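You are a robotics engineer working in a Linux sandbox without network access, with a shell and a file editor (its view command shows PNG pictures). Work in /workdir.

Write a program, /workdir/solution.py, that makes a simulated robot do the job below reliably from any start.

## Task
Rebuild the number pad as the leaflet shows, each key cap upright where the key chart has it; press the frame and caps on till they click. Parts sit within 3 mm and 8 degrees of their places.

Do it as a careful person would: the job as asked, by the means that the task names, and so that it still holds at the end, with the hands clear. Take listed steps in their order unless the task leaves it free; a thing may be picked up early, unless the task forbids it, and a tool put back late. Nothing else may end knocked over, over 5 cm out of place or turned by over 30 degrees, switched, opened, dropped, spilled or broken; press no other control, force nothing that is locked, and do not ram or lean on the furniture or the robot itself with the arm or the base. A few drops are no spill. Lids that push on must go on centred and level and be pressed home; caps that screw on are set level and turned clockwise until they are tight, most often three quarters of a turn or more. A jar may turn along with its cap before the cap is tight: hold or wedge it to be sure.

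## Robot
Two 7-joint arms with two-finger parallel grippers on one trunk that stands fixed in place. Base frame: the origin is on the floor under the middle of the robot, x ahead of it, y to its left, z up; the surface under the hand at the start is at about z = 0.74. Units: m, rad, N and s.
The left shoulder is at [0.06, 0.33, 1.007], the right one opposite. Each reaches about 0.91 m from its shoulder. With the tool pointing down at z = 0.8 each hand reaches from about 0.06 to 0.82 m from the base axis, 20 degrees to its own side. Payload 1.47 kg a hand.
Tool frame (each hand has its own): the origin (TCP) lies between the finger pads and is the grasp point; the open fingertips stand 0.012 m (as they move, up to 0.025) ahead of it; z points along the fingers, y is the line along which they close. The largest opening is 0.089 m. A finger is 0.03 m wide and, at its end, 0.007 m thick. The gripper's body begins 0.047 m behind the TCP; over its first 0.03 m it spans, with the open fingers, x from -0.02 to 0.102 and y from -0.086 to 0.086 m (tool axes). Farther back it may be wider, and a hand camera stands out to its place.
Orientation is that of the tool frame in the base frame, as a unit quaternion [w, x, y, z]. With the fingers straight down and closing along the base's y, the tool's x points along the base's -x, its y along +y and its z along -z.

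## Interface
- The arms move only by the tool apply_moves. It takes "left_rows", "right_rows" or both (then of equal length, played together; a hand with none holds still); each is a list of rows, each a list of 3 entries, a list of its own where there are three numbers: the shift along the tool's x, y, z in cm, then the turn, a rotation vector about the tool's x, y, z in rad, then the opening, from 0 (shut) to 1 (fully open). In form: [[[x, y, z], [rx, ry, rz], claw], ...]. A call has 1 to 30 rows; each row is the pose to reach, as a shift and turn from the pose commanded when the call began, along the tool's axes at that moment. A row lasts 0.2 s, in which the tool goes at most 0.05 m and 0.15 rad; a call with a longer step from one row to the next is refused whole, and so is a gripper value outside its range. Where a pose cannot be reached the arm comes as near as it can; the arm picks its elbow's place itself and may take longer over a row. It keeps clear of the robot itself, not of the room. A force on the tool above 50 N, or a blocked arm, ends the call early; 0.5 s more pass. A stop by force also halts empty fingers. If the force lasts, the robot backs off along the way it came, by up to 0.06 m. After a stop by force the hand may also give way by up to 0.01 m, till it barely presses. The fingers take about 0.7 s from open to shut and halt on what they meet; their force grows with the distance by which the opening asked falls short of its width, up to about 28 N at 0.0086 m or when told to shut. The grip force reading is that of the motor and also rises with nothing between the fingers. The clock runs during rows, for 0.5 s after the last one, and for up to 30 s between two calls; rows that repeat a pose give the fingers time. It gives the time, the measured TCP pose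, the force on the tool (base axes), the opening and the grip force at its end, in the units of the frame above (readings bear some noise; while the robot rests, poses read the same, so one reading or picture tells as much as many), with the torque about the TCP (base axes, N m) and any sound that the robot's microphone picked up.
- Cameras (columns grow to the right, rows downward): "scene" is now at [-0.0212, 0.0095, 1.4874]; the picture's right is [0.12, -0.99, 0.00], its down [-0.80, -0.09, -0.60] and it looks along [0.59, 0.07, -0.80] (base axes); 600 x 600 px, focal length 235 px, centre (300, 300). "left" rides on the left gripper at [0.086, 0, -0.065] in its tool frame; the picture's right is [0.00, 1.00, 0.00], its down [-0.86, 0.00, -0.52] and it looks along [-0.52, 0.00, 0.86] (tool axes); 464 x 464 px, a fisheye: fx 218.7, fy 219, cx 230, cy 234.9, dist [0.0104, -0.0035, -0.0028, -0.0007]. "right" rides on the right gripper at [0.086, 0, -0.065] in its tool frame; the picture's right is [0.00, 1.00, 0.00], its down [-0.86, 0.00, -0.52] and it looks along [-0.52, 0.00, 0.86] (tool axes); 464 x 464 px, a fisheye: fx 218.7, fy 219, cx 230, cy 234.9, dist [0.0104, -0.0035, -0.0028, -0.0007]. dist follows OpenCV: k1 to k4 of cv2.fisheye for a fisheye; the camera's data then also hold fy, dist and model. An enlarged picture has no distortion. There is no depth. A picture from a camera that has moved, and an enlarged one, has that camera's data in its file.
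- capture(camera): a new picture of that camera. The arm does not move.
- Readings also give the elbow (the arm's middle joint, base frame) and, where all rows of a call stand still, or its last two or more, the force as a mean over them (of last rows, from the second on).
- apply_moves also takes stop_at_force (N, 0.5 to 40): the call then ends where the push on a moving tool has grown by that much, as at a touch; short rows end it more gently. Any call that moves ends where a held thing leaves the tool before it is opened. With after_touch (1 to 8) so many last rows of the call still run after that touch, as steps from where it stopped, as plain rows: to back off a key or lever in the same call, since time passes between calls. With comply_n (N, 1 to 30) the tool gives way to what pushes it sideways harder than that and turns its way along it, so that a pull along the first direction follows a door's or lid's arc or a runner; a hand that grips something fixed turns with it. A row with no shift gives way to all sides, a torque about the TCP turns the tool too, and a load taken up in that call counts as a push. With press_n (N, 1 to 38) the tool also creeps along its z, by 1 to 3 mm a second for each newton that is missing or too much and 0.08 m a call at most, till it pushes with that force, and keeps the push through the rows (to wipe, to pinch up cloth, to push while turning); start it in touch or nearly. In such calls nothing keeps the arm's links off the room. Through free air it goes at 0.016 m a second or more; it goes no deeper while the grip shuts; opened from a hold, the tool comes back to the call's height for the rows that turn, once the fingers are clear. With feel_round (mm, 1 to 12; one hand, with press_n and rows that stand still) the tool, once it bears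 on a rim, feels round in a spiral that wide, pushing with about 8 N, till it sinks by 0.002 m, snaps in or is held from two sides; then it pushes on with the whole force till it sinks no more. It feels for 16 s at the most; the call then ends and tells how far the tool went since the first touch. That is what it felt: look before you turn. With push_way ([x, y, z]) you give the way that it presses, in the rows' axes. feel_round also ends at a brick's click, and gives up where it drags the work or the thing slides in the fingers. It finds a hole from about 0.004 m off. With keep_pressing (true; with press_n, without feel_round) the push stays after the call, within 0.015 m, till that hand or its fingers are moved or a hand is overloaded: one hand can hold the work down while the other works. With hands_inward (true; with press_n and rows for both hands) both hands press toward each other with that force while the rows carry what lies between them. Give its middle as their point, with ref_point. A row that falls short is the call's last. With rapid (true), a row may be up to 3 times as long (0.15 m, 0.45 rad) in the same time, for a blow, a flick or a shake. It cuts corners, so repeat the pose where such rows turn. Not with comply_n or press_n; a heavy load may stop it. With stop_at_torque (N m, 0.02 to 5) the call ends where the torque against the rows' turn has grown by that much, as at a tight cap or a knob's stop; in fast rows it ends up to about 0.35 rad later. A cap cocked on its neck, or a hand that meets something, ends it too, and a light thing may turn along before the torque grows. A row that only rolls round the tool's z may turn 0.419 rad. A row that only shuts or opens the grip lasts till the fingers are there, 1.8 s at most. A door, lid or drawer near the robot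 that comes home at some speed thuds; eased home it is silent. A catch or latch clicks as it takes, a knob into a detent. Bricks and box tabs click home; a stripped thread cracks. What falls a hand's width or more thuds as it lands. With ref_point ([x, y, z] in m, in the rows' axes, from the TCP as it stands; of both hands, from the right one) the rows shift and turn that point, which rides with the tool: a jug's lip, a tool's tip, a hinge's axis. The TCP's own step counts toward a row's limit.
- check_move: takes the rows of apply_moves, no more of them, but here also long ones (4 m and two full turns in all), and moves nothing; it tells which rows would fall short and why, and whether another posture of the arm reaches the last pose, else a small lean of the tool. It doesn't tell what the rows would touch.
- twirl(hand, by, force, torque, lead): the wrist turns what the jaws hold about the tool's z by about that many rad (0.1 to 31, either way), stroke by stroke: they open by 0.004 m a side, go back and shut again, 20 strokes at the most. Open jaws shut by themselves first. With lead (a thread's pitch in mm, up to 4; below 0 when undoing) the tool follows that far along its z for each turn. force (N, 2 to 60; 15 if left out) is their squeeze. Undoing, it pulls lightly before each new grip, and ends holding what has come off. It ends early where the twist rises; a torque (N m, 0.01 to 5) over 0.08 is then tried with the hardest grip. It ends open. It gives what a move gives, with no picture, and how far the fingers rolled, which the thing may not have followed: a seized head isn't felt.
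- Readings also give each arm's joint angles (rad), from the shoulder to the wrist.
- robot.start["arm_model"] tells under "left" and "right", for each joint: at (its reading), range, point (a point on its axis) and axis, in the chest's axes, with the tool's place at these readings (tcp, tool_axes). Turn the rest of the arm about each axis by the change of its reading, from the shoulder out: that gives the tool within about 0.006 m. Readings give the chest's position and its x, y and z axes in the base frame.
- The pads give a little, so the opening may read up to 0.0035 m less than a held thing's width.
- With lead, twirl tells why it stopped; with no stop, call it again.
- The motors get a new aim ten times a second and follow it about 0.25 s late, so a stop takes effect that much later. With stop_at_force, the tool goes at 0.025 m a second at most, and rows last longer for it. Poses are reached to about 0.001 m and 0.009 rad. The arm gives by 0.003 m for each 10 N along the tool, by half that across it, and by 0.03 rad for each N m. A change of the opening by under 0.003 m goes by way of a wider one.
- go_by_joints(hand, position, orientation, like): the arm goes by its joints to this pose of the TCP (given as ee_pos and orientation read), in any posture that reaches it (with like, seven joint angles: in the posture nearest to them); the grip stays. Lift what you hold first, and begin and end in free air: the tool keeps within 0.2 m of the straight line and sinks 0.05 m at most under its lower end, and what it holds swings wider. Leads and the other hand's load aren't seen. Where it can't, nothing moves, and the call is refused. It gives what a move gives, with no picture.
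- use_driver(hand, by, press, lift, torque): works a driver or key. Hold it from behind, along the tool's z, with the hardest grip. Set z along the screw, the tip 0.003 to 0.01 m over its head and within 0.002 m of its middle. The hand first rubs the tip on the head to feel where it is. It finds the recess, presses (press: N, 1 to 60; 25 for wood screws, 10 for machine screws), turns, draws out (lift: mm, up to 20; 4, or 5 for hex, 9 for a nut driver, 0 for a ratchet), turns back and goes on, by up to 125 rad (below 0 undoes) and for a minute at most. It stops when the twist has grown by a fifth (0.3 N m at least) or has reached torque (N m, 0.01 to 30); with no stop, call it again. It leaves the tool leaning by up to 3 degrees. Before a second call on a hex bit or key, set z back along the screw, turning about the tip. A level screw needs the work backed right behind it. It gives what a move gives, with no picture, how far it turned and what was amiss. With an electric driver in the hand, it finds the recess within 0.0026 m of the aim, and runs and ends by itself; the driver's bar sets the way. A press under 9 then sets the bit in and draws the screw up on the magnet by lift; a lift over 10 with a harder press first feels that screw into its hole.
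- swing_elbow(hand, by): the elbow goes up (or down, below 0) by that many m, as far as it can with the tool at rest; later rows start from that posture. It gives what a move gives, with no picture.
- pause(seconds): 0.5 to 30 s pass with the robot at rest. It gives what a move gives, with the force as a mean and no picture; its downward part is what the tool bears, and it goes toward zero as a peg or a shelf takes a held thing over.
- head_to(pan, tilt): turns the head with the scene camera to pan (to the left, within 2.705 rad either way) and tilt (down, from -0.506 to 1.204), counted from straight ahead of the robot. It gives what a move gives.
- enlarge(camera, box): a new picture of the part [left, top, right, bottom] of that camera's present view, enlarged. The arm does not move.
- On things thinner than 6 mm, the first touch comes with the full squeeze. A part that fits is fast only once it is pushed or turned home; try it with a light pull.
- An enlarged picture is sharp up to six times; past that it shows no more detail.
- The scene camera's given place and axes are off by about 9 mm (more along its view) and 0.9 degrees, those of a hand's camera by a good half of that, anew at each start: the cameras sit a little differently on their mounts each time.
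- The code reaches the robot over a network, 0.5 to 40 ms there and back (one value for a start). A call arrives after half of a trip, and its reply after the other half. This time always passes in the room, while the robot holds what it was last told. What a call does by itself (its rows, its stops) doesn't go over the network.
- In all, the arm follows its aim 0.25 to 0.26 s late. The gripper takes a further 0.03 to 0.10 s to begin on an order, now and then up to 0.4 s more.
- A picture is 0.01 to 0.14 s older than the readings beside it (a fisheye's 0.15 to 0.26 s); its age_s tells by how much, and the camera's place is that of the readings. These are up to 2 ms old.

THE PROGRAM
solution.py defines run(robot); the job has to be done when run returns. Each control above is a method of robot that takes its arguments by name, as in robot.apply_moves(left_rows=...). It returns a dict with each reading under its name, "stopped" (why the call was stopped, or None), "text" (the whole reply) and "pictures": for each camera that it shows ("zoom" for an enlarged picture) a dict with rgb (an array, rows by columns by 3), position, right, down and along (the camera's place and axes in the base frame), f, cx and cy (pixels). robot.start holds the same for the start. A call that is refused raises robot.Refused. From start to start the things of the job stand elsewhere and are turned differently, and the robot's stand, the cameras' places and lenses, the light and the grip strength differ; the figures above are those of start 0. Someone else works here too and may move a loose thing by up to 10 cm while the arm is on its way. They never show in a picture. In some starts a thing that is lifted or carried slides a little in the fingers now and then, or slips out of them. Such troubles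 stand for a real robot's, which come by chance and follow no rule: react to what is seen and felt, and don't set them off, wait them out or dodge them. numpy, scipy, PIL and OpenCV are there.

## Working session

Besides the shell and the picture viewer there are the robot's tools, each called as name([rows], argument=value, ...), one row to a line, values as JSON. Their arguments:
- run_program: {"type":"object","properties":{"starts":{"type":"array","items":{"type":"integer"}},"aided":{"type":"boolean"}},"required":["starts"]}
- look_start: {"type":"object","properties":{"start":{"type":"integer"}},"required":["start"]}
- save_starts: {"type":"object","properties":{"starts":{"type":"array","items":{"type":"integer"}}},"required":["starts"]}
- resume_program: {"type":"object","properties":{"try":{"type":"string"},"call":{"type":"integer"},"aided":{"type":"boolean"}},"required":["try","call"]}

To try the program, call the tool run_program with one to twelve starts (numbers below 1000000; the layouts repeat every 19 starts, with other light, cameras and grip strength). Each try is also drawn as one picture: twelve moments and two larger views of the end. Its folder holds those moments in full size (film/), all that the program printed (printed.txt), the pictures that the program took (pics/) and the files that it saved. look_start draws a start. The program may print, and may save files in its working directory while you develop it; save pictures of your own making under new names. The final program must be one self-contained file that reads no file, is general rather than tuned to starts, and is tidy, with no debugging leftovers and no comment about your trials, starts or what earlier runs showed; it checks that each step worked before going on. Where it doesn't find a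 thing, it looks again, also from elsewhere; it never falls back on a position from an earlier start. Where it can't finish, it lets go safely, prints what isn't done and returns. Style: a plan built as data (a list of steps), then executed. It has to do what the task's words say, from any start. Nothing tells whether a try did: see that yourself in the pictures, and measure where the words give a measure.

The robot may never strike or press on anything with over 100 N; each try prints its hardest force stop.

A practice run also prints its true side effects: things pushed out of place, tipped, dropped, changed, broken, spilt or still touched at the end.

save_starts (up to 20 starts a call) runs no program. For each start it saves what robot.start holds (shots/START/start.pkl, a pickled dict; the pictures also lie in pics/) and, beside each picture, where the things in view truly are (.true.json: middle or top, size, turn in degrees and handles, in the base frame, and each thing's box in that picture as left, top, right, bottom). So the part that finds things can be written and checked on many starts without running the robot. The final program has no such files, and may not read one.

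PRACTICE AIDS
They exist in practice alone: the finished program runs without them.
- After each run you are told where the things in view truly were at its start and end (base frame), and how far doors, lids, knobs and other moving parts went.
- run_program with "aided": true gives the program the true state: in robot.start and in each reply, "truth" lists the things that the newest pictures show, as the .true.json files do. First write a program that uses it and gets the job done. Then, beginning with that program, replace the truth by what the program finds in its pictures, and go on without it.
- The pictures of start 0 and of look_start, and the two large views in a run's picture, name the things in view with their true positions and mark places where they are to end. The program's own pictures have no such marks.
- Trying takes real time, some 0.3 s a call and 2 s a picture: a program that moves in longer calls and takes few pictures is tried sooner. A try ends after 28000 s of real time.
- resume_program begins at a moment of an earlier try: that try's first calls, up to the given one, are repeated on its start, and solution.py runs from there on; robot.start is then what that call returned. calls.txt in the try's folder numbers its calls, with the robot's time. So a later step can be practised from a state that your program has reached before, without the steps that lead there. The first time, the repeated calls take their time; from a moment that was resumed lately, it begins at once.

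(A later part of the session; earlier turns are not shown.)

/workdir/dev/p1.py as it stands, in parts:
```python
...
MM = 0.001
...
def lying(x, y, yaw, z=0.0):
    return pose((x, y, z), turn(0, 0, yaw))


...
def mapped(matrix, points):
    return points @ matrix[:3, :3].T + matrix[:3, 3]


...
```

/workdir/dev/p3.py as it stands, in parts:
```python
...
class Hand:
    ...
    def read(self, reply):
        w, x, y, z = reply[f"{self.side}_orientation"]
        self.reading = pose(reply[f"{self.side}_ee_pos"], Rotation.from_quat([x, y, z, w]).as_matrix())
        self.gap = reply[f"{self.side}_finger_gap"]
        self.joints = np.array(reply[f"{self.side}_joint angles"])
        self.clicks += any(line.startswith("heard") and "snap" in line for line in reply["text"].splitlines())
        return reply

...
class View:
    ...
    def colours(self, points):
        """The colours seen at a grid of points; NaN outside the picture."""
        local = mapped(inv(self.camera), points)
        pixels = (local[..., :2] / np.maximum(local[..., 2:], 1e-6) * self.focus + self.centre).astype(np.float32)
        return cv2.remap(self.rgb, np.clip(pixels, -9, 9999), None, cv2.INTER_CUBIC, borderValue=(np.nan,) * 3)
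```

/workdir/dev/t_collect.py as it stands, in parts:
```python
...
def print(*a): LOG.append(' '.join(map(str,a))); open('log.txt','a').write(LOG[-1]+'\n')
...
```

View /workdir/runs/015_start22/film.png

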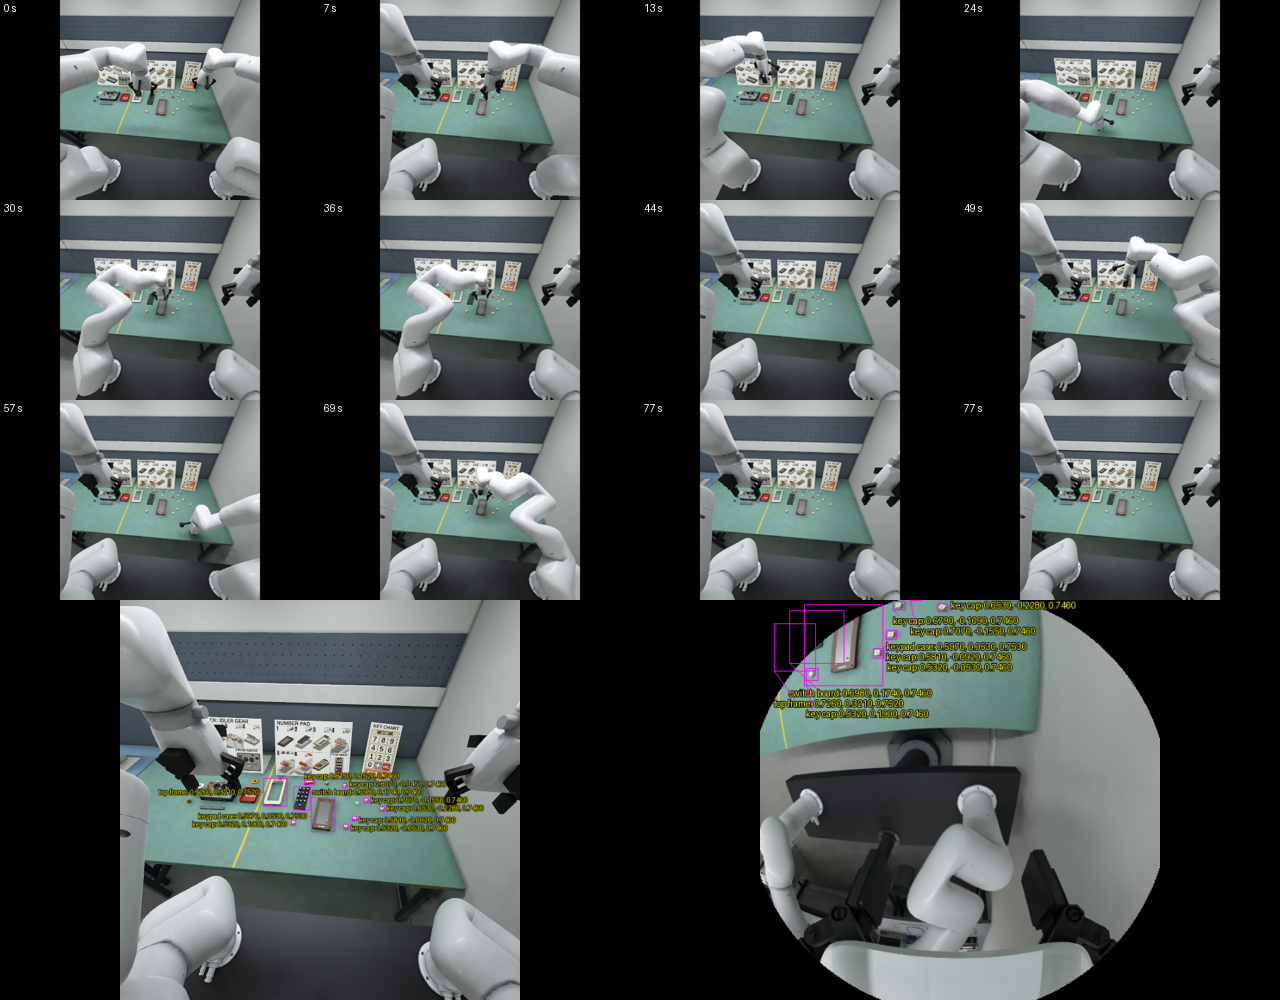

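run_program(starts=[23,24,25,26,27,28,29,30,31,36,3], aided=true)

```text
start 23: the program ran to its end; ended at 75 s after 80 calls; force stops 0; side effects: none; picture: runs/016_start23/film.png
truly, at the start (base frame, m): keypad case middle [0.596, -0.01, 0.753], turned -90.0 degrees; switch board middle [0.613, 0.088, 0.746], turned -91.0 degrees; top frame middle [0.521, 0.234, 0.752], turned -96.0 degrees; key cap middle [0.738, -0.017, 0.746], turned -55.0 degrees; key cap middle [0.534, -0.152, 0.746], turned -19.0 degrees; key cap middle [0.452, -0.151, 0.746], turned 111.0 degrees; key cap middle [0.675, 0.208, 0.746], turned -76.0 degrees; key cap middle [0.481, -0.248, 0.746], turned 134.0 degrees; key cap middle [0.652, -0.287, 0.746], turned 139.0 degrees; key cap middle [0.569, -0.093, 0.746], turned -7.0 degrees; key cap middle [0.473, -0.071, 0.746], turned 100.0 degrees; key cap middle [0.45, 0.008, 0.746], turned -163.0 degrees; key cap middle [0.627, -0.136, 0.746], turned 130.0 degrees; key cap middle [0.623, 0.147, 0.746], turned 161.0 degrees; key cap middle [0.565, -0.212, 0.746], turned -25.0 degrees; key cap middle [0.669, -0.115, 0.746], turned -100.0 degrees
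truly, at the end (base frame, m): keypad case middle [0.596, -0.01, 0.753], turned -90.0 degrees; switch board middle [0.613, 0.088, 0.746], turned -91.0 degrees; top frame middle [0.521, 0.234, 0.752], turned -96.0 degrees; key cap middle [0.738, -0.017, 0.746], turned -55.0 degrees; key cap middle [0.534, -0.152, 0.746], turned -19.0 degrees; key cap middle [0.452, -0.151, 0.746], turned 111.0 degrees; key cap middle [0.675, 0.208, 0.746], turned -76.0 degrees; key cap middle [0.481, -0.248, 0.746], turned 134.0 degrees; key cap middle [0.652, -0.287, 0.746], turned 139.0 degrees; key cap middle [0.569, -0.093, 0.746], turned -7.0 degrees; key cap middle [0.473, -0.071, 0.746], turned 100.0 degrees; key cap middle [0.45, 0.008, 0.746], turned -163.0 degrees; key cap middle [0.627, -0.136, 0.746], turned 130.0 degrees; key cap middle [0.623, 0.147, 0.746], turned 161.0 degrees; key cap middle [0.565, -0.212, 0.746], turned -25.0 degrees; key cap middle [0.669, -0.115, 0.746], turned -100.0 degrees

start 24: the program ran to its end; ended at 76 s after 80 calls; force stops 0; side effects: none; picture: runs/016_start24/film.png
truly, at the start (base frame, m): keypad case middle [0.6, 0.05, 0.753], turned -84.0 degrees; switch board middle [0.596, 0.165, 0.746], turned -87.0 degrees; top frame middle [0.526, 0.303, 0.752], turned 112.0 degrees; key cap middle [0.711, -0.185, 0.746], turned -22.0 degrees; key cap middle [0.435, -0.012, 0.746], turned -61.0 degrees; key cap middle [0.388, -0.02, 0.746], turned -38.0 degrees; key cap middle [0.389, 0.095, 0.746], turned 169.0 degrees; key cap middle [0.615, -0.103, 0.746], turned 129.0 degrees; key cap middle [0.499, -0.098, 0.746], turned 94.0 degrees; key cap middle [0.566, -0.228, 0.746], turned -116.0 degrees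; key cap middle [0.659, -0.134, 0.746], turned -117.0 degrees; key cap middle [0.464, 0.093, 0.746], turned -29.0 degrees; key cap middle [0.57, -0.132, 0.746], turned 105.0 degrees; key cap middle [0.552, -0.069, 0.746], turned 8.0 degrees; key cap middle [0.633, -0.049, 0.746], turned 88.0 degrees; key cap middle [0.687, 0.273, 0.746], turned -149.0 degrees
truly, at the end (base frame, m): keypad case middle [0.6, 0.05, 0.753], turned -84.0 degrees; switch board middle [0.596, 0.165, 0.746], turned -87.0 degrees; top frame middle [0.526, 0.303, 0.752], turned 112.0 degrees; key cap middle [0.711, -0.185, 0.746], turned -22.0 degrees; key cap middle [0.435, -0.012, 0.746], turned -61.0 degrees; key cap middle [0.388, -0.02, 0.746], turned -38.0 degrees; key cap middle [0.389, 0.095, 0.746], turned 169.0 degrees; key cap middle [0.615, -0.103, 0.746], turned 129.0 degrees; key cap middle [0.499, -0.098, 0.746], turned 94.0 degrees; key cap middle [0.566, -0.228, 0.746], turned -116.0 degrees; key cap middle [0.659, -0.134, 0.746], turned -117.0 degrees; key cap middle [0.464, 0.093, 0.746], turned -29.0 degrees; key cap middle [0.57, -0.132, 0.746], turned 105.0 degrees; key cap middle [0.552, -0.069, 0.746], turned 8.0 degrees; key cap middle [0.633, -0.049, 0.746], turned 88.0 degrees; key cap middle [0.687, 0.273, 0.746], turned -149.0 degrees

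start 25: the program ran to its end; ended at 79 s after 80 calls; force stops 0; side effects: none; picture: runs/016_start25/film.png
truly, at the start (base frame, m): keypad case middle [0.657, 0.01, 0.753], turned -98.0 degrees; switch board middle [0.67, 0.12, 0.746], turned -84.0 degrees; top frame middle [0.641, 0.239, 0.752], turned -87.0 degrees; key cap middle [0.526, -0.03, 0.746], turned 48.0 degrees; key cap middle [0.642, -0.18, 0.746], turned -95.0 degrees; key cap middle [0.461, 0.067, 0.746], turned -68.0 degrees; key cap middle [0.42, -0.105, 0.746], turned -17.0 degrees; key cap middle [0.487, -0.193, 0.746], turned -9.0 degrees; key cap middle [0.475, 0.104, 0.746], turned -2.0 degrees; key cap middle [0.76, -0.086, 0.746], turned -178.0 degrees; key cap middle [0.532, 0.06, 0.746], turned -7.0 degrees; key cap middle [0.593, -0.082, 0.746], turned 148.0 degrees; key cap middle [0.541, -0.123, 0.746], turned 107.0 degrees; key cap middle [0.693, -0.087, 0.746], turned -90.0 degrees; key cap middle [0.582, -0.245, 0.746], turned 67.0 degrees; key cap middle [0.493, -0.293, 0.746], turned 4.0 degrees
truly, at the end (base frame, m): keypad case middle [0.657, 0.01, 0.753], turned -98.0 degrees; switch board middle [0.67, 0.12, 0.746], turned -84.0 degrees; top frame middle [0.641, 0.239, 0.752], turned -87.0 degrees; key cap middle [0.526, -0.03, 0.746], turned 48.0 degrees; key cap middle [0.642, -0.18, 0.746], turned -95.0 degrees; key cap middle [0.461, 0.067, 0.746], turned -68.0 degrees; key cap middle [0.42, -0.105, 0.746], turned -17.0 degrees; key cap middle [0.487, -0.193, 0.746], turned -9.0 degrees; key cap middle [0.475, 0.104, 0.746], turned -2.0 degrees; key cap middle [0.76, -0.086, 0.746], turned -178.0 degrees; key cap middle [0.532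, 0.06, 0.746], turned -7.0 degrees; key cap middle [0.593, -0.082, 0.746], turned 148.0 degrees; key cap middle [0.541, -0.123, 0.746], turned 107.0 degrees; key cap middle [0.693, -0.087, 0.746], turned -90.0 degrees; key cap middle [0.582, -0.245, 0.746], turned 67.0 degrees; key cap middle [0.493, -0.293, 0.746], turned 4.0 degrees

start 26: the program ran to its end; ended at 74 s after 80 calls; force stops 0; side effects: none; picture: runs/016_start26/film.png
truly, at the start (base frame, m): keypad case middle [0.594, -0.023, 0.753], turned -91.0 degrees; switch board middle [0.527, 0.131, 0.746], turned -85.0 degrees; top frame middle [0.608, 0.267, 0.752], turned 65.0 degrees; key cap middle [0.341, -0.094, 0.746], turned 99.0 degrees; key cap middle [0.724, -0.084, 0.746], turned 149.0 degrees; key cap middle [0.441, -0.049, 0.746], turned 4.0 degrees; key cap middle [0.551, -0.312, 0.746], turned 10.0 degrees; key cap middle [0.74, 0.072, 0.746], turned -137.0 degrees; key cap middle [0.435, -0.239, 0.746], turned -37.0 degrees; key cap middle [0.379, -0.051, 0.746], turned 137.0 degrees; key cap middle [0.565, -0.102, 0.746], turned 24.0 degrees; key cap middle [0.472, -0.127, 0.746], turned -53.0 degrees; key cap middle [0.581, -0.143, 0.746], turned 122.0 degrees; key cap middle [0.65, -0.155, 0.746], turned 154.0 degrees; key cap middle [0.454, -0.292, 0.746], turned -10.0 degrees; key cap middle [0.632, -0.206, 0.746], turned -167.0 degrees
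truly, at the end (base frame, m): keypad case middle [0.594, -0.023, 0.753], turned -91.0 degrees; switch board middle [0.527, 0.131, 0.746], turned -85.0 degrees; top frame middle [0.608, 0.267, 0.752], turned 65.0 degrees; key cap middle [0.341, -0.094, 0.746], turned 99.0 degrees; key cap middle [0.724, -0.084, 0.746], turned 149.0 degrees; key cap middle [0.441, -0.049, 0.746], turned 4.0 degrees; key cap middle [0.551, -0.312, 0.746], turned 10.0 degrees; key cap middle [0.74, 0.072, 0.746], turned -137.0 degrees; key cap middle [0.435, -0.239, 0.746], turned -37.0 degrees; key cap middle [0.379, -0.051, 0.746], turned 137.0 degrees; key cap middle [0.565, -0.102, 0.746], turned 24.0 degrees; key cap middle [0.472, -0.127, 0.746], turned -53.0 degrees; key cap middle [0.581, -0.143, 0.746], turned 122.0 degrees; key cap middle [0.65, -0.155, 0.746], turned 154.0 degrees; key cap middle [0.454, -0.292, 0.746], turned -10.0 degrees; key cap middle [0.632, -0.206, 0.746], turned -167.0 degrees

start 27: the program ran to its end; ended at 78 s after 80 calls; force stops 0; side effects: none; picture: runs/016_start27/film.png
truly, at the start (base frame, m): keypad case middle [0.596, 0.04, 0.753], turned -90.0 degrees; switch board middle [0.61, 0.159, 0.746], turned -87.0 degrees; top frame middle [0.605, 0.343, 0.752], turned 87.0 degrees; key cap middle [0.413, 0.071, 0.746], turned -119.0 degrees; key cap middle [0.464, -0.029, 0.746], turned -85.0 degrees; key cap middle [0.442, 0.14, 0.746], turned 133.0 degrees; key cap middle [0.736, 0.162, 0.746], turned -148.0 degrees; key cap middle [0.513, -0.072, 0.746], turned -56.0 degrees; key cap middle [0.711, -0.145, 0.746], turned 166.0 degrees; key cap middle [0.733, -0.013, 0.746], turned 88.0 degrees; key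 cap middle [0.611, -0.032, 0.746], turned 79.0 degrees; key cap middle [0.72, 0.028, 0.746], turned -162.0 degrees; key cap middle [0.589, -0.08, 0.746], turned 160.0 degrees; key cap middle [0.661, -0.049, 0.746], turned 159.0 degrees; key cap middle [0.498, 0.122, 0.746], turned -34.0 degrees; key cap middle [0.464, -0.204, 0.746], turned -155.0 degrees
truly, at the end (base frame, m): keypad case middle [0.596, 0.04, 0.753], turned -90.0 degrees; switch board middle [0.61, 0.159, 0.746], turned -87.0 degrees; top frame middle [0.605, 0.343, 0.752], turned 87.0 degrees; key cap middle [0.413, 0.071, 0.746], turned -119.0 degrees; key cap middle [0.464, -0.029, 0.746], turned -85.0 degrees; key cap middle [0.442, 0.14, 0.746], turned 133.0 degrees; key cap middle [0.736, 0.162, 0.746], turned -148.0 degrees; key cap middle [0.513, -0.072, 0.746], turned -56.0 degrees; key cap middle [0.711, -0.145, 0.746], turned 166.0 degrees; key cap middle [0.733, -0.013, 0.746], turned 88.0 degrees; key cap middle [0.611, -0.032, 0.746], turned 79.0 degrees; key cap middle [0.72, 0.028, 0.746], turned -162.0 degrees; key cap middle [0.589, -0.08, 0.746], turned 160.0 degrees; key cap middle [0.661, -0.049, 0.746], turned 159.0 degrees; key cap middle [0.498, 0.122, 0.746], turned -34.0 degrees; key cap middle [0.464, -0.204, 0.746], turned -155.0 degrees

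start 28: the program ran to its end; ended at 74 s after 80 calls; force stops 0; side effects: none; picture: runs/016_start28/film.png
truly, at the start (base frame, m): keypad case middle [0.43, -0.013, 0.753], turned -94.0 degrees; switch board middle [0.601, 0.112, 0.746], turned -93.0 degrees; top frame middle [0.581, 0.254, 0.752], turned 69.0 degrees; key cap middle [0.62, -0.064, 0.746], turned 24.0 degrees; key cap middle [0.64, -0.017, 0.746], turned -111.0 degrees; key cap middle [0.589, -0.159, 0.746], turned -17.0 degrees; key cap middle [0.711, 0.075, 0.746], turned 142.0 degrees; key cap middle [0.685, -0.021, 0.746], turned -114.0 degrees; key cap middle [0.577, -0.016, 0.746], turned 166.0 degrees; key cap middle [0.592, -0.351, 0.746], turned -130.0 degrees; key cap middle [0.398, -0.118, 0.746], turned 123.0 degrees; key cap middle [0.625, -0.102, 0.746], turned 3.0 degrees; key cap middle [0.657, -0.164, 0.746], turned 14.0 degrees; key cap middle [0.438, -0.262, 0.746], turned -3.0 degrees; key cap middle [0.554, -0.189, 0.746], turned 94.0 degrees; key cap middle [0.473, -0.152, 0.746], turned 166.0 degrees
truly, at the end (base frame, m): keypad case middle [0.43, -0.013, 0.753], turned -94.0 degrees; switch board middle [0.601, 0.112, 0.746], turned -93.0 degrees; top frame middle [0.581, 0.254, 0.752], turned 69.0 degrees; key cap middle [0.62, -0.064, 0.746], turned 24.0 degrees; key cap middle [0.64, -0.017, 0.746], turned -111.0 degrees; key cap middle [0.589, -0.159, 0.746], turned -17.0 degrees; key cap middle [0.711, 0.075, 0.746], turned 142.0 degrees; key cap middle [0.685, -0.021, 0.746], turned -114.0 degrees; key cap middle [0.577, -0.016, 0.746], turned 166.0 degrees; key cap middle [0.592, -0.351, 0.746], turned -130.0 degrees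; key cap middle [0.398, -0.118, 0.746], turned 123.0 degrees; key cap middle [0.625, -0.102, 0.746], turned 3.0 degrees; key cap middle [0.657, -0.164, 0.746], turned 14.0 degrees; key cap middle [0.438, -0.262, 0.746], turned -3.0 degrees; key cap middle [0.554, -0.189, 0.746], turned 94.0 degrees; key cap middle [0.473, -0.152, 0.746], turned 166.0 degrees

start 29: the program ran to its end; ended at 74 s after 80 calls; force stops 0; side effects: none; picture: runs/016_start29/film.png
truly, at the start (base frame, m): keypad case middle [0.438, 0.081, 0.753], turned -28.0 degrees; switch board middle [0.627, 0.189, 0.746], turned -79.0 degrees; top frame middle [0.649, 0.315, 0.752], turned 98.0 degrees; key cap middle [0.752, -0.121, 0.746], turned 134.0 degrees; key cap middle [0.622, -0.117, 0.746], turned -125.0 degrees; key cap middle [0.629, 0.07, 0.746], turned -74.0 degrees; key cap middle [0.51, -0.202, 0.746], turned -145.0 degrees; key cap middle [0.609, -0.173, 0.746], turned 61.0 degrees; key cap middle [0.704, -0.12, 0.746], turned -1.0 degrees; key cap middle [0.612, -0.05, 0.746], turned -131.0 degrees; key cap middle [0.715, 0.037, 0.746], turned 146.0 degrees; key cap middle [0.685, -0.029, 0.746], turned 156.0 degrees; key cap middle [0.584, -0.096, 0.746], turned 0.0 degrees; key cap middle [0.401, -0.102, 0.746], turned -126.0 degrees; key cap middle [0.558, 0.029, 0.746], turned 127.0 degrees; key cap middle [0.752, -0.227, 0.746], turned 44.0 degrees
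truly, at the end (base frame, m): keypad case middle [0.438, 0.081, 0.753], turned -28.0 degrees; switch board middle [0.627, 0.189, 0.746], turned -79.0 degrees; top frame middle [0.649, 0.315, 0.752], turned 98.0 degrees; key cap middle [0.752, -0.121, 0.746], turned 134.0 degrees; key cap middle [0.622, -0.117, 0.746], turned -125.0 degrees; key cap middle [0.629, 0.07, 0.746], turned -74.0 degrees; key cap middle [0.51, -0.202, 0.746], turned -145.0 degrees; key cap middle [0.609, -0.173, 0.746], turned 61.0 degrees; key cap middle [0.704, -0.12, 0.746], turned -1.0 degrees; key cap middle [0.612, -0.05, 0.746], turned -131.0 degrees; key cap middle [0.715, 0.037, 0.746], turned 146.0 degrees; key cap middle [0.685, -0.029, 0.746], turned 156.0 degrees; key cap middle [0.584, -0.096, 0.746], turned 0.0 degrees; key cap middle [0.401, -0.102, 0.746], turned -126.0 degrees; key cap middle [0.558, 0.029, 0.746], turned 127.0 degrees; key cap middle [0.752, -0.227, 0.746], turned 44.0 degrees

start 30: the program ran to its end; ended at 76 s after 80 calls; force stops 0; side effects: none; picture: runs/016_start30/film.png
truly, at the start (base frame, m): keypad case middle [0.568, 0.045, 0.753], turned 86.0 degrees; switch board middle [0.578, 0.187, 0.746], turned -86.0 degrees; top frame middle [0.579, 0.302, 0.752], turned -82.0 degrees; key cap middle [0.705, -0.088, 0.746], turned 31.0 degrees; key cap middle [0.617, -0.158, 0.746], turned 30.0 degrees; key cap middle [0.729, 0.126, 0.746], turned 173.0 degrees; key cap middle [0.64, -0.243, 0.746], turned -160.0 degrees; key cap middle [0.418, 0.057, 0.746], turned -106.0 degrees; key cap middle [0.658, -0.052, 0.746], turned -66.0 degrees; key cap middle [0.363, -0.1, 0.746], turned -31.0 degrees; key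 cap middle [0.606, -0.101, 0.746], turned 127.0 degrees; key cap middle [0.548, -0.048, 0.746], turned -153.0 degrees; key cap middle [0.405, -0.114, 0.746], turned -4.0 degrees; key cap middle [0.726, -0.002, 0.746], turned -88.0 degrees; key cap middle [0.371, 0.01, 0.746], turned -117.0 degrees; key cap middle [0.54, -0.184, 0.746], turned -38.0 degrees
truly, at the end (base frame, m): keypad case middle [0.568, 0.045, 0.753], turned 86.0 degrees; switch board middle [0.578, 0.187, 0.746], turned -86.0 degrees; top frame middle [0.579, 0.302, 0.752], turned -82.0 degrees; key cap middle [0.705, -0.088, 0.746], turned 31.0 degrees; key cap middle [0.617, -0.158, 0.746], turned 30.0 degrees; key cap middle [0.729, 0.126, 0.746], turned 173.0 degrees; key cap middle [0.64, -0.243, 0.746], turned -160.0 degrees; key cap middle [0.418, 0.057, 0.746], turned -106.0 degrees; key cap middle [0.658, -0.052, 0.746], turned -66.0 degrees; key cap middle [0.363, -0.1, 0.746], turned -31.0 degrees; key cap middle [0.606, -0.101, 0.746], turned 127.0 degrees; key cap middle [0.548, -0.048, 0.746], turned -153.0 degrees; key cap middle [0.405, -0.114, 0.746], turned -4.0 degrees; key cap middle [0.726, -0.002, 0.746], turned -88.0 degrees; key cap middle [0.371, 0.01, 0.746], turned -117.0 degrees; key cap middle [0.54, -0.184, 0.746], turned -38.0 degrees

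start 31: the program ran to its end; ended at 76 s after 80 calls; force stops 0; side effects: none; picture: runs/016_start31/film.png
truly, at the start (base frame, m): keypad case middle [0.701, 0.028, 0.753], turned -88.0 degrees; switch board middle [0.698, 0.164, 0.746], turned -94.0 degrees; top frame middle [0.67, 0.307, 0.752], turned 97.0 degrees; key cap middle [0.802, 0.102, 0.746], turned 78.0 degrees; key cap middle [0.754, -0.244, 0.746], turned 9.0 degrees; key cap middle [0.574, 0.212, 0.746], turned 170.0 degrees; key cap middle [0.737, -0.131, 0.746], turned 41.0 degrees; key cap middle [0.636, -0.092, 0.746], turned 16.0 degrees; key cap middle [0.549, 0.078, 0.746], turned 131.0 degrees; key cap middle [0.712, -0.299, 0.746], turned 129.0 degrees; key cap middle [0.778, -0.195, 0.746], turned 154.0 degrees; key cap middle [0.437, -0.083, 0.746], turned 171.0 degrees; key cap middle [0.517, 0.013, 0.746], turned -34.0 degrees; key cap middle [0.551, -0.106, 0.746], turned 131.0 degrees; key cap middle [0.763, -0.047, 0.746], turned 154.0 degrees; key cap middle [0.61, -0.23, 0.746], turned 90.0 degrees
truly, at the end (base frame, m): keypad case middle [0.701, 0.028, 0.753], turned -88.0 degrees; switch board middle [0.698, 0.164, 0.746], turned -94.0 degrees; top frame middle [0.67, 0.307, 0.752], turned 97.0 degrees; key cap middle [0.802, 0.102, 0.746], turned 78.0 degrees; key cap middle [0.754, -0.244, 0.746], turned 9.0 degrees; key cap middle [0.574, 0.212, 0.746], turned 170.0 degrees; key cap middle [0.636, -0.092, 0.746], turned 16.0 degrees; key cap middle [0.549, 0.078, 0.746], turned 131.0 degrees; key cap middle [0.712, -0.299, 0.746], turned 129.0 degrees; key cap middle [0.437, -0.083, 0.746], turned 171.0 degrees; key cap middle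 [0.517, 0.013, 0.746], turned -34.0 degrees; key cap middle [0.551, -0.106, 0.746], turned 131.0 degrees; key cap middle [0.763, -0.047, 0.746], turned 154.0 degrees; key cap middle [0.61, -0.23, 0.746], turned 90.0 degrees

start 36: the program ran to its end; ended at 78 s after 80 calls; force stops 0; side effects: none; picture: runs/016_start36/film.png
truly, at the start (base frame, m): keypad case middle [0.687, 0.016, 0.753], turned -88.0 degrees; switch board middle [0.693, 0.113, 0.746], turned -88.0 degrees; top frame middle [0.706, 0.223, 0.752], turned -92.0 degrees; key cap middle [0.818, -0.267, 0.746], turned 77.0 degrees; key cap middle [0.729, -0.212, 0.746], turned 135.0 degrees; key cap middle [0.823, 0.034, 0.746], turned 170.0 degrees; key cap middle [0.6, -0.066, 0.746], turned -51.0 degrees; key cap middle [0.663, -0.289, 0.746], turned 47.0 degrees; key cap middle [0.586, -0.109, 0.746], turned 90.0 degrees; key cap middle [0.745, -0.091, 0.746], turned -80.0 degrees; key cap middle [0.585, -0.182, 0.746], turned 74.0 degrees; key cap middle [0.739, -0.131, 0.746], turned 69.0 degrees; key cap middle [0.639, -0.066, 0.746], turned -8.0 degrees; key cap middle [0.538, -0.004, 0.746], turned 114.0 degrees; key cap middle [0.812, -0.08, 0.746], turned -46.0 degrees; key cap middle [0.66, -0.181, 0.746], turned 127.0 degrees
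truly, at the end (base frame, m): keypad case middle [0.687, 0.016, 0.753], turned -88.0 degrees; switch board middle [0.693, 0.113, 0.746], turned -88.0 degrees; top frame middle [0.706, 0.223, 0.752], turned -92.0 degrees; key cap middle [0.818, -0.267, 0.746], turned 77.0 degrees; key cap middle [0.729, -0.212, 0.746], turned 135.0 degrees; key cap middle [0.823, 0.034, 0.746], turned 170.0 degrees; key cap middle [0.6, -0.066, 0.746], turned -51.0 degrees; key cap middle [0.663, -0.289, 0.746], turned 47.0 degrees; key cap middle [0.586, -0.109, 0.746], turned 90.0 degrees; key cap middle [0.745, -0.091, 0.746], turned -80.0 degrees; key cap middle [0.585, -0.182, 0.746], turned 74.0 degrees; key cap middle [0.739, -0.131, 0.746], turned 69.0 degrees; key cap middle [0.639, -0.066, 0.746], turned -8.0 degrees; key cap middle [0.538, -0.004, 0.746], turned 114.0 degrees; key cap middle [0.66, -0.181, 0.746], turned 127.0 degrees

start 3: the program ran to its end; ended at 78 s after 80 calls; force stops 0; side effects: none; picture: runs/016_start3/film.png
truly, at the start (base frame, m): keypad case middle [0.597, 0.053, 0.753], turned -94.0 degrees; switch board middle [0.697, 0.174, 0.746], turned -92.0 degrees; top frame middle [0.725, 0.322, 0.752], turned -87.0 degrees; key cap middle [0.653, -0.228, 0.746], turned 59.0 degrees; key cap middle [0.745, 0.061, 0.746], turned 84.0 degrees; key cap middle [0.77, -0.107, 0.746], turned 103.0 degrees; key cap middle [0.824, -0.133, 0.746], turned -165.0 degrees; key cap middle [0.807, -0.045, 0.746], turned 150.0 degrees; key cap middle [0.679, -0.109, 0.746], turned -96.0 degrees; key cap middle [0.532, 0.19, 0.746], turned -156.0 degrees; key cap middle [0.707, -0.155, 0.746], turned -24.0 degrees; key cap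 middle [0.581, -0.091, 0.746], turned 86.0 degrees; key cap middle [0.532, -0.052, 0.746], turned 83.0 degrees; key cap middle [0.815, 0.054, 0.746], turned 50.0 degrees; key cap middle [0.743, -0.05, 0.746], turned 149.0 degrees; key cap middle [0.815, 0.152, 0.746], turned 106.0 degrees
truly, at the end (base frame, m): keypad case middle [0.597, 0.053, 0.753], turned -94.0 degrees; switch board middle [0.697, 0.174, 0.746], turned -92.0 degrees; top frame middle [0.725, 0.322, 0.752], turned -87.0 degrees; key cap middle [0.653, -0.228, 0.746], turned 59.0 degrees; key cap middle [0.745, 0.061, 0.746], turned 84.0 degrees; key cap middle [0.77, -0.107, 0.746], turned 103.0 degrees; key cap middle [0.807, -0.045, 0.746], turned 150.0 degrees; key cap middle [0.679, -0.109, 0.746], turned -96.0 degrees; key cap middle [0.532, 0.19, 0.746], turned -156.0 degrees; key cap middle [0.707, -0.155, 0.746], turned -24.0 degrees; key cap middle [0.581, -0.091, 0.746], turned 86.0 degrees; key cap middle [0.532, -0.052, 0.746], turned 83.0 degrees; key cap middle [0.815, 0.054, 0.746], turned 50.0 degrees; key cap middle [0.743, -0.05, 0.746], turned 149.0 degrees; key cap middle [0.815, 0.152, 0.746], turned 106.0 degrees
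```

```bash
cd /workdir; cat > dev/off.py <<'EOF'
"""offline helpers: load the layers and the collected data"""
import pickle,glob,sys,time,types
import numpy as np,cv2
np.set_printoptions(precision=4,suppress=True,linewidth=160)
def layers(*names):
    g={'__name__':'sol'}
    for n in names: exec(compile(open(f'/workdir/dev/{n}.py').read(),f'/workdir/dev/{n}.py','exec'),g)
    return g
RUNS=sorted(glob.glob('/workdir/runs/01[56]_start*/data.pkl'),key=lambda p:int(p.split('start')[1].split('/')[0]))
def sid(p): return int(p.split('start')[1].split('/')[0])
def load(g,path):
    d=pickle.load(open(path,'rb'))
    hands={s:types.SimpleNamespace(side=s,level=d['level'][s],mount=d['mount'][s].copy(),given_mount=d['mount'][s].copy(),held=None,grip=None) for s in d['mount']}
    def view(v):
        o=g['View'].__new__(g['View']); o.hand=hands[v['side']]; o.gap=v['gap']; o.rgb=v['rgb'].astype(np.float32); o.focus=v['focus']; o.centre=v['centre']; o.reading=v['reading']; o.held=None; o.grip=None
        return o
    return types.SimpleNamespace(hands=hands,tiles={s:[view(v) for v in vs] for s,vs in d['tiles'].items()},cal={s:[view(v) for v in vs] for s,vs in d['cal'].items()},caps=[(t,view(v)) for t,v in d['caps']],truth=d['truth'])
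EOF
cat > /tmp/a.py <<'EOF'
import sys; sys.path.insert(0,'/workdir/dev')
from off import *
g=layers('p1','p3'); globals().update(g)
out=[]
for p in RUNS[:6]:
    d=load(g,p)
    xs=np.arange(0.95,0.25,-0.002); ys=np.arange(0.5,-0.46,-0.002)
    G=np.stack([*np.meshgrid(xs,ys,indexing='ij'),np.full((len(xs),len(ys)),0.008)],-1)
    M=np.full(G.shape,np.nan,np.float32)
    for v in d.tiles['left']:
        c=v.colours(G); ok=np.isnan(M[...,0])&~np.isnan(c[...,0]); M[ok]=c[ok]
    out.append(np.nan_to_num(M)); print(sid(p),v.rgb.shape,v.focus,len(d.caps))
cv2.imwrite('/tmp/m.png',np.vstack([np.hstack(out[:3]),np.hstack(out[3:])])[...,::-1])
EOF
python3 /tmp/a.py
```

```text
3 (464, 464, 3) 216.6 13
19 (464, 464, 3) 216.5 13
20 (464, 464, 3) 216.1 13
21 (464, 464, 3) 216.2 13
22 (464, 464, 3) 216.3 13
23 (464, 464, 3) 216.2 13[ WARN:0@0.712] global loadsave.cpp:1063 imwrite_ Unsupported depth image for selected encoder is fallbacked to CV_8U.
```

View /tmp/m.png

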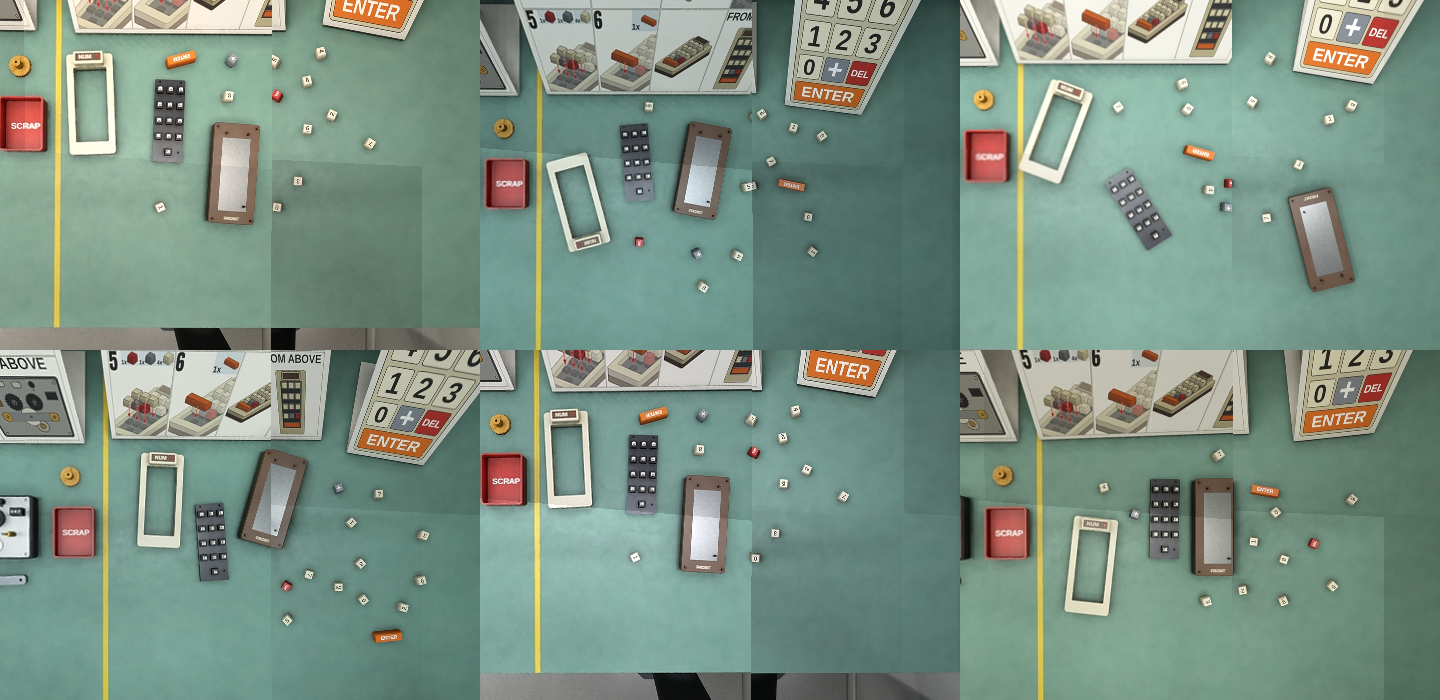

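```bash
cd /workdir; cat > /tmp/a.py <<'EOF'
import sys; sys.path.insert(0,'/workdir/dev')
from off import *
g=layers('p1','p3'); globals().update(g)
rows=[];caps=[]
for p in RUNS:
    d=load(g,p)
    if sid(p) in (3,24): rows.append(np.hstack([cv2.resize(v.rgb,(380,380),interpolation=cv2.INTER_AREA) for v in d.cal['left']]))
    r=[]
    for t,v in d.caps:
        xs=np.arange(-16,16,0.33)*MM
        G=np.stack([*np.meshgrid(xs,-xs),np.full((len(xs),len(xs)),0.013)],-1)
        r.append(np.nan_to_num(v.colours(mapped(lying(*t['centre'][:2],np.radians(t['yaw'])),G))))
    caps.append(np.hstack(r+[r[0]*0]*(13-len(r))))
cv2.imwrite('/tmp/m.png',np.vstack(rows)[...,::-1].astype(np.uint8))
cv2.imwrite('/tmp/m2.png',np.vstack(caps[:10])[...,::-1].clip(0,255).astype(np.uint8))
print(d.caps[0][1].focus)
EOF
python3 /tmp/a.py
```

```text
272.1
```

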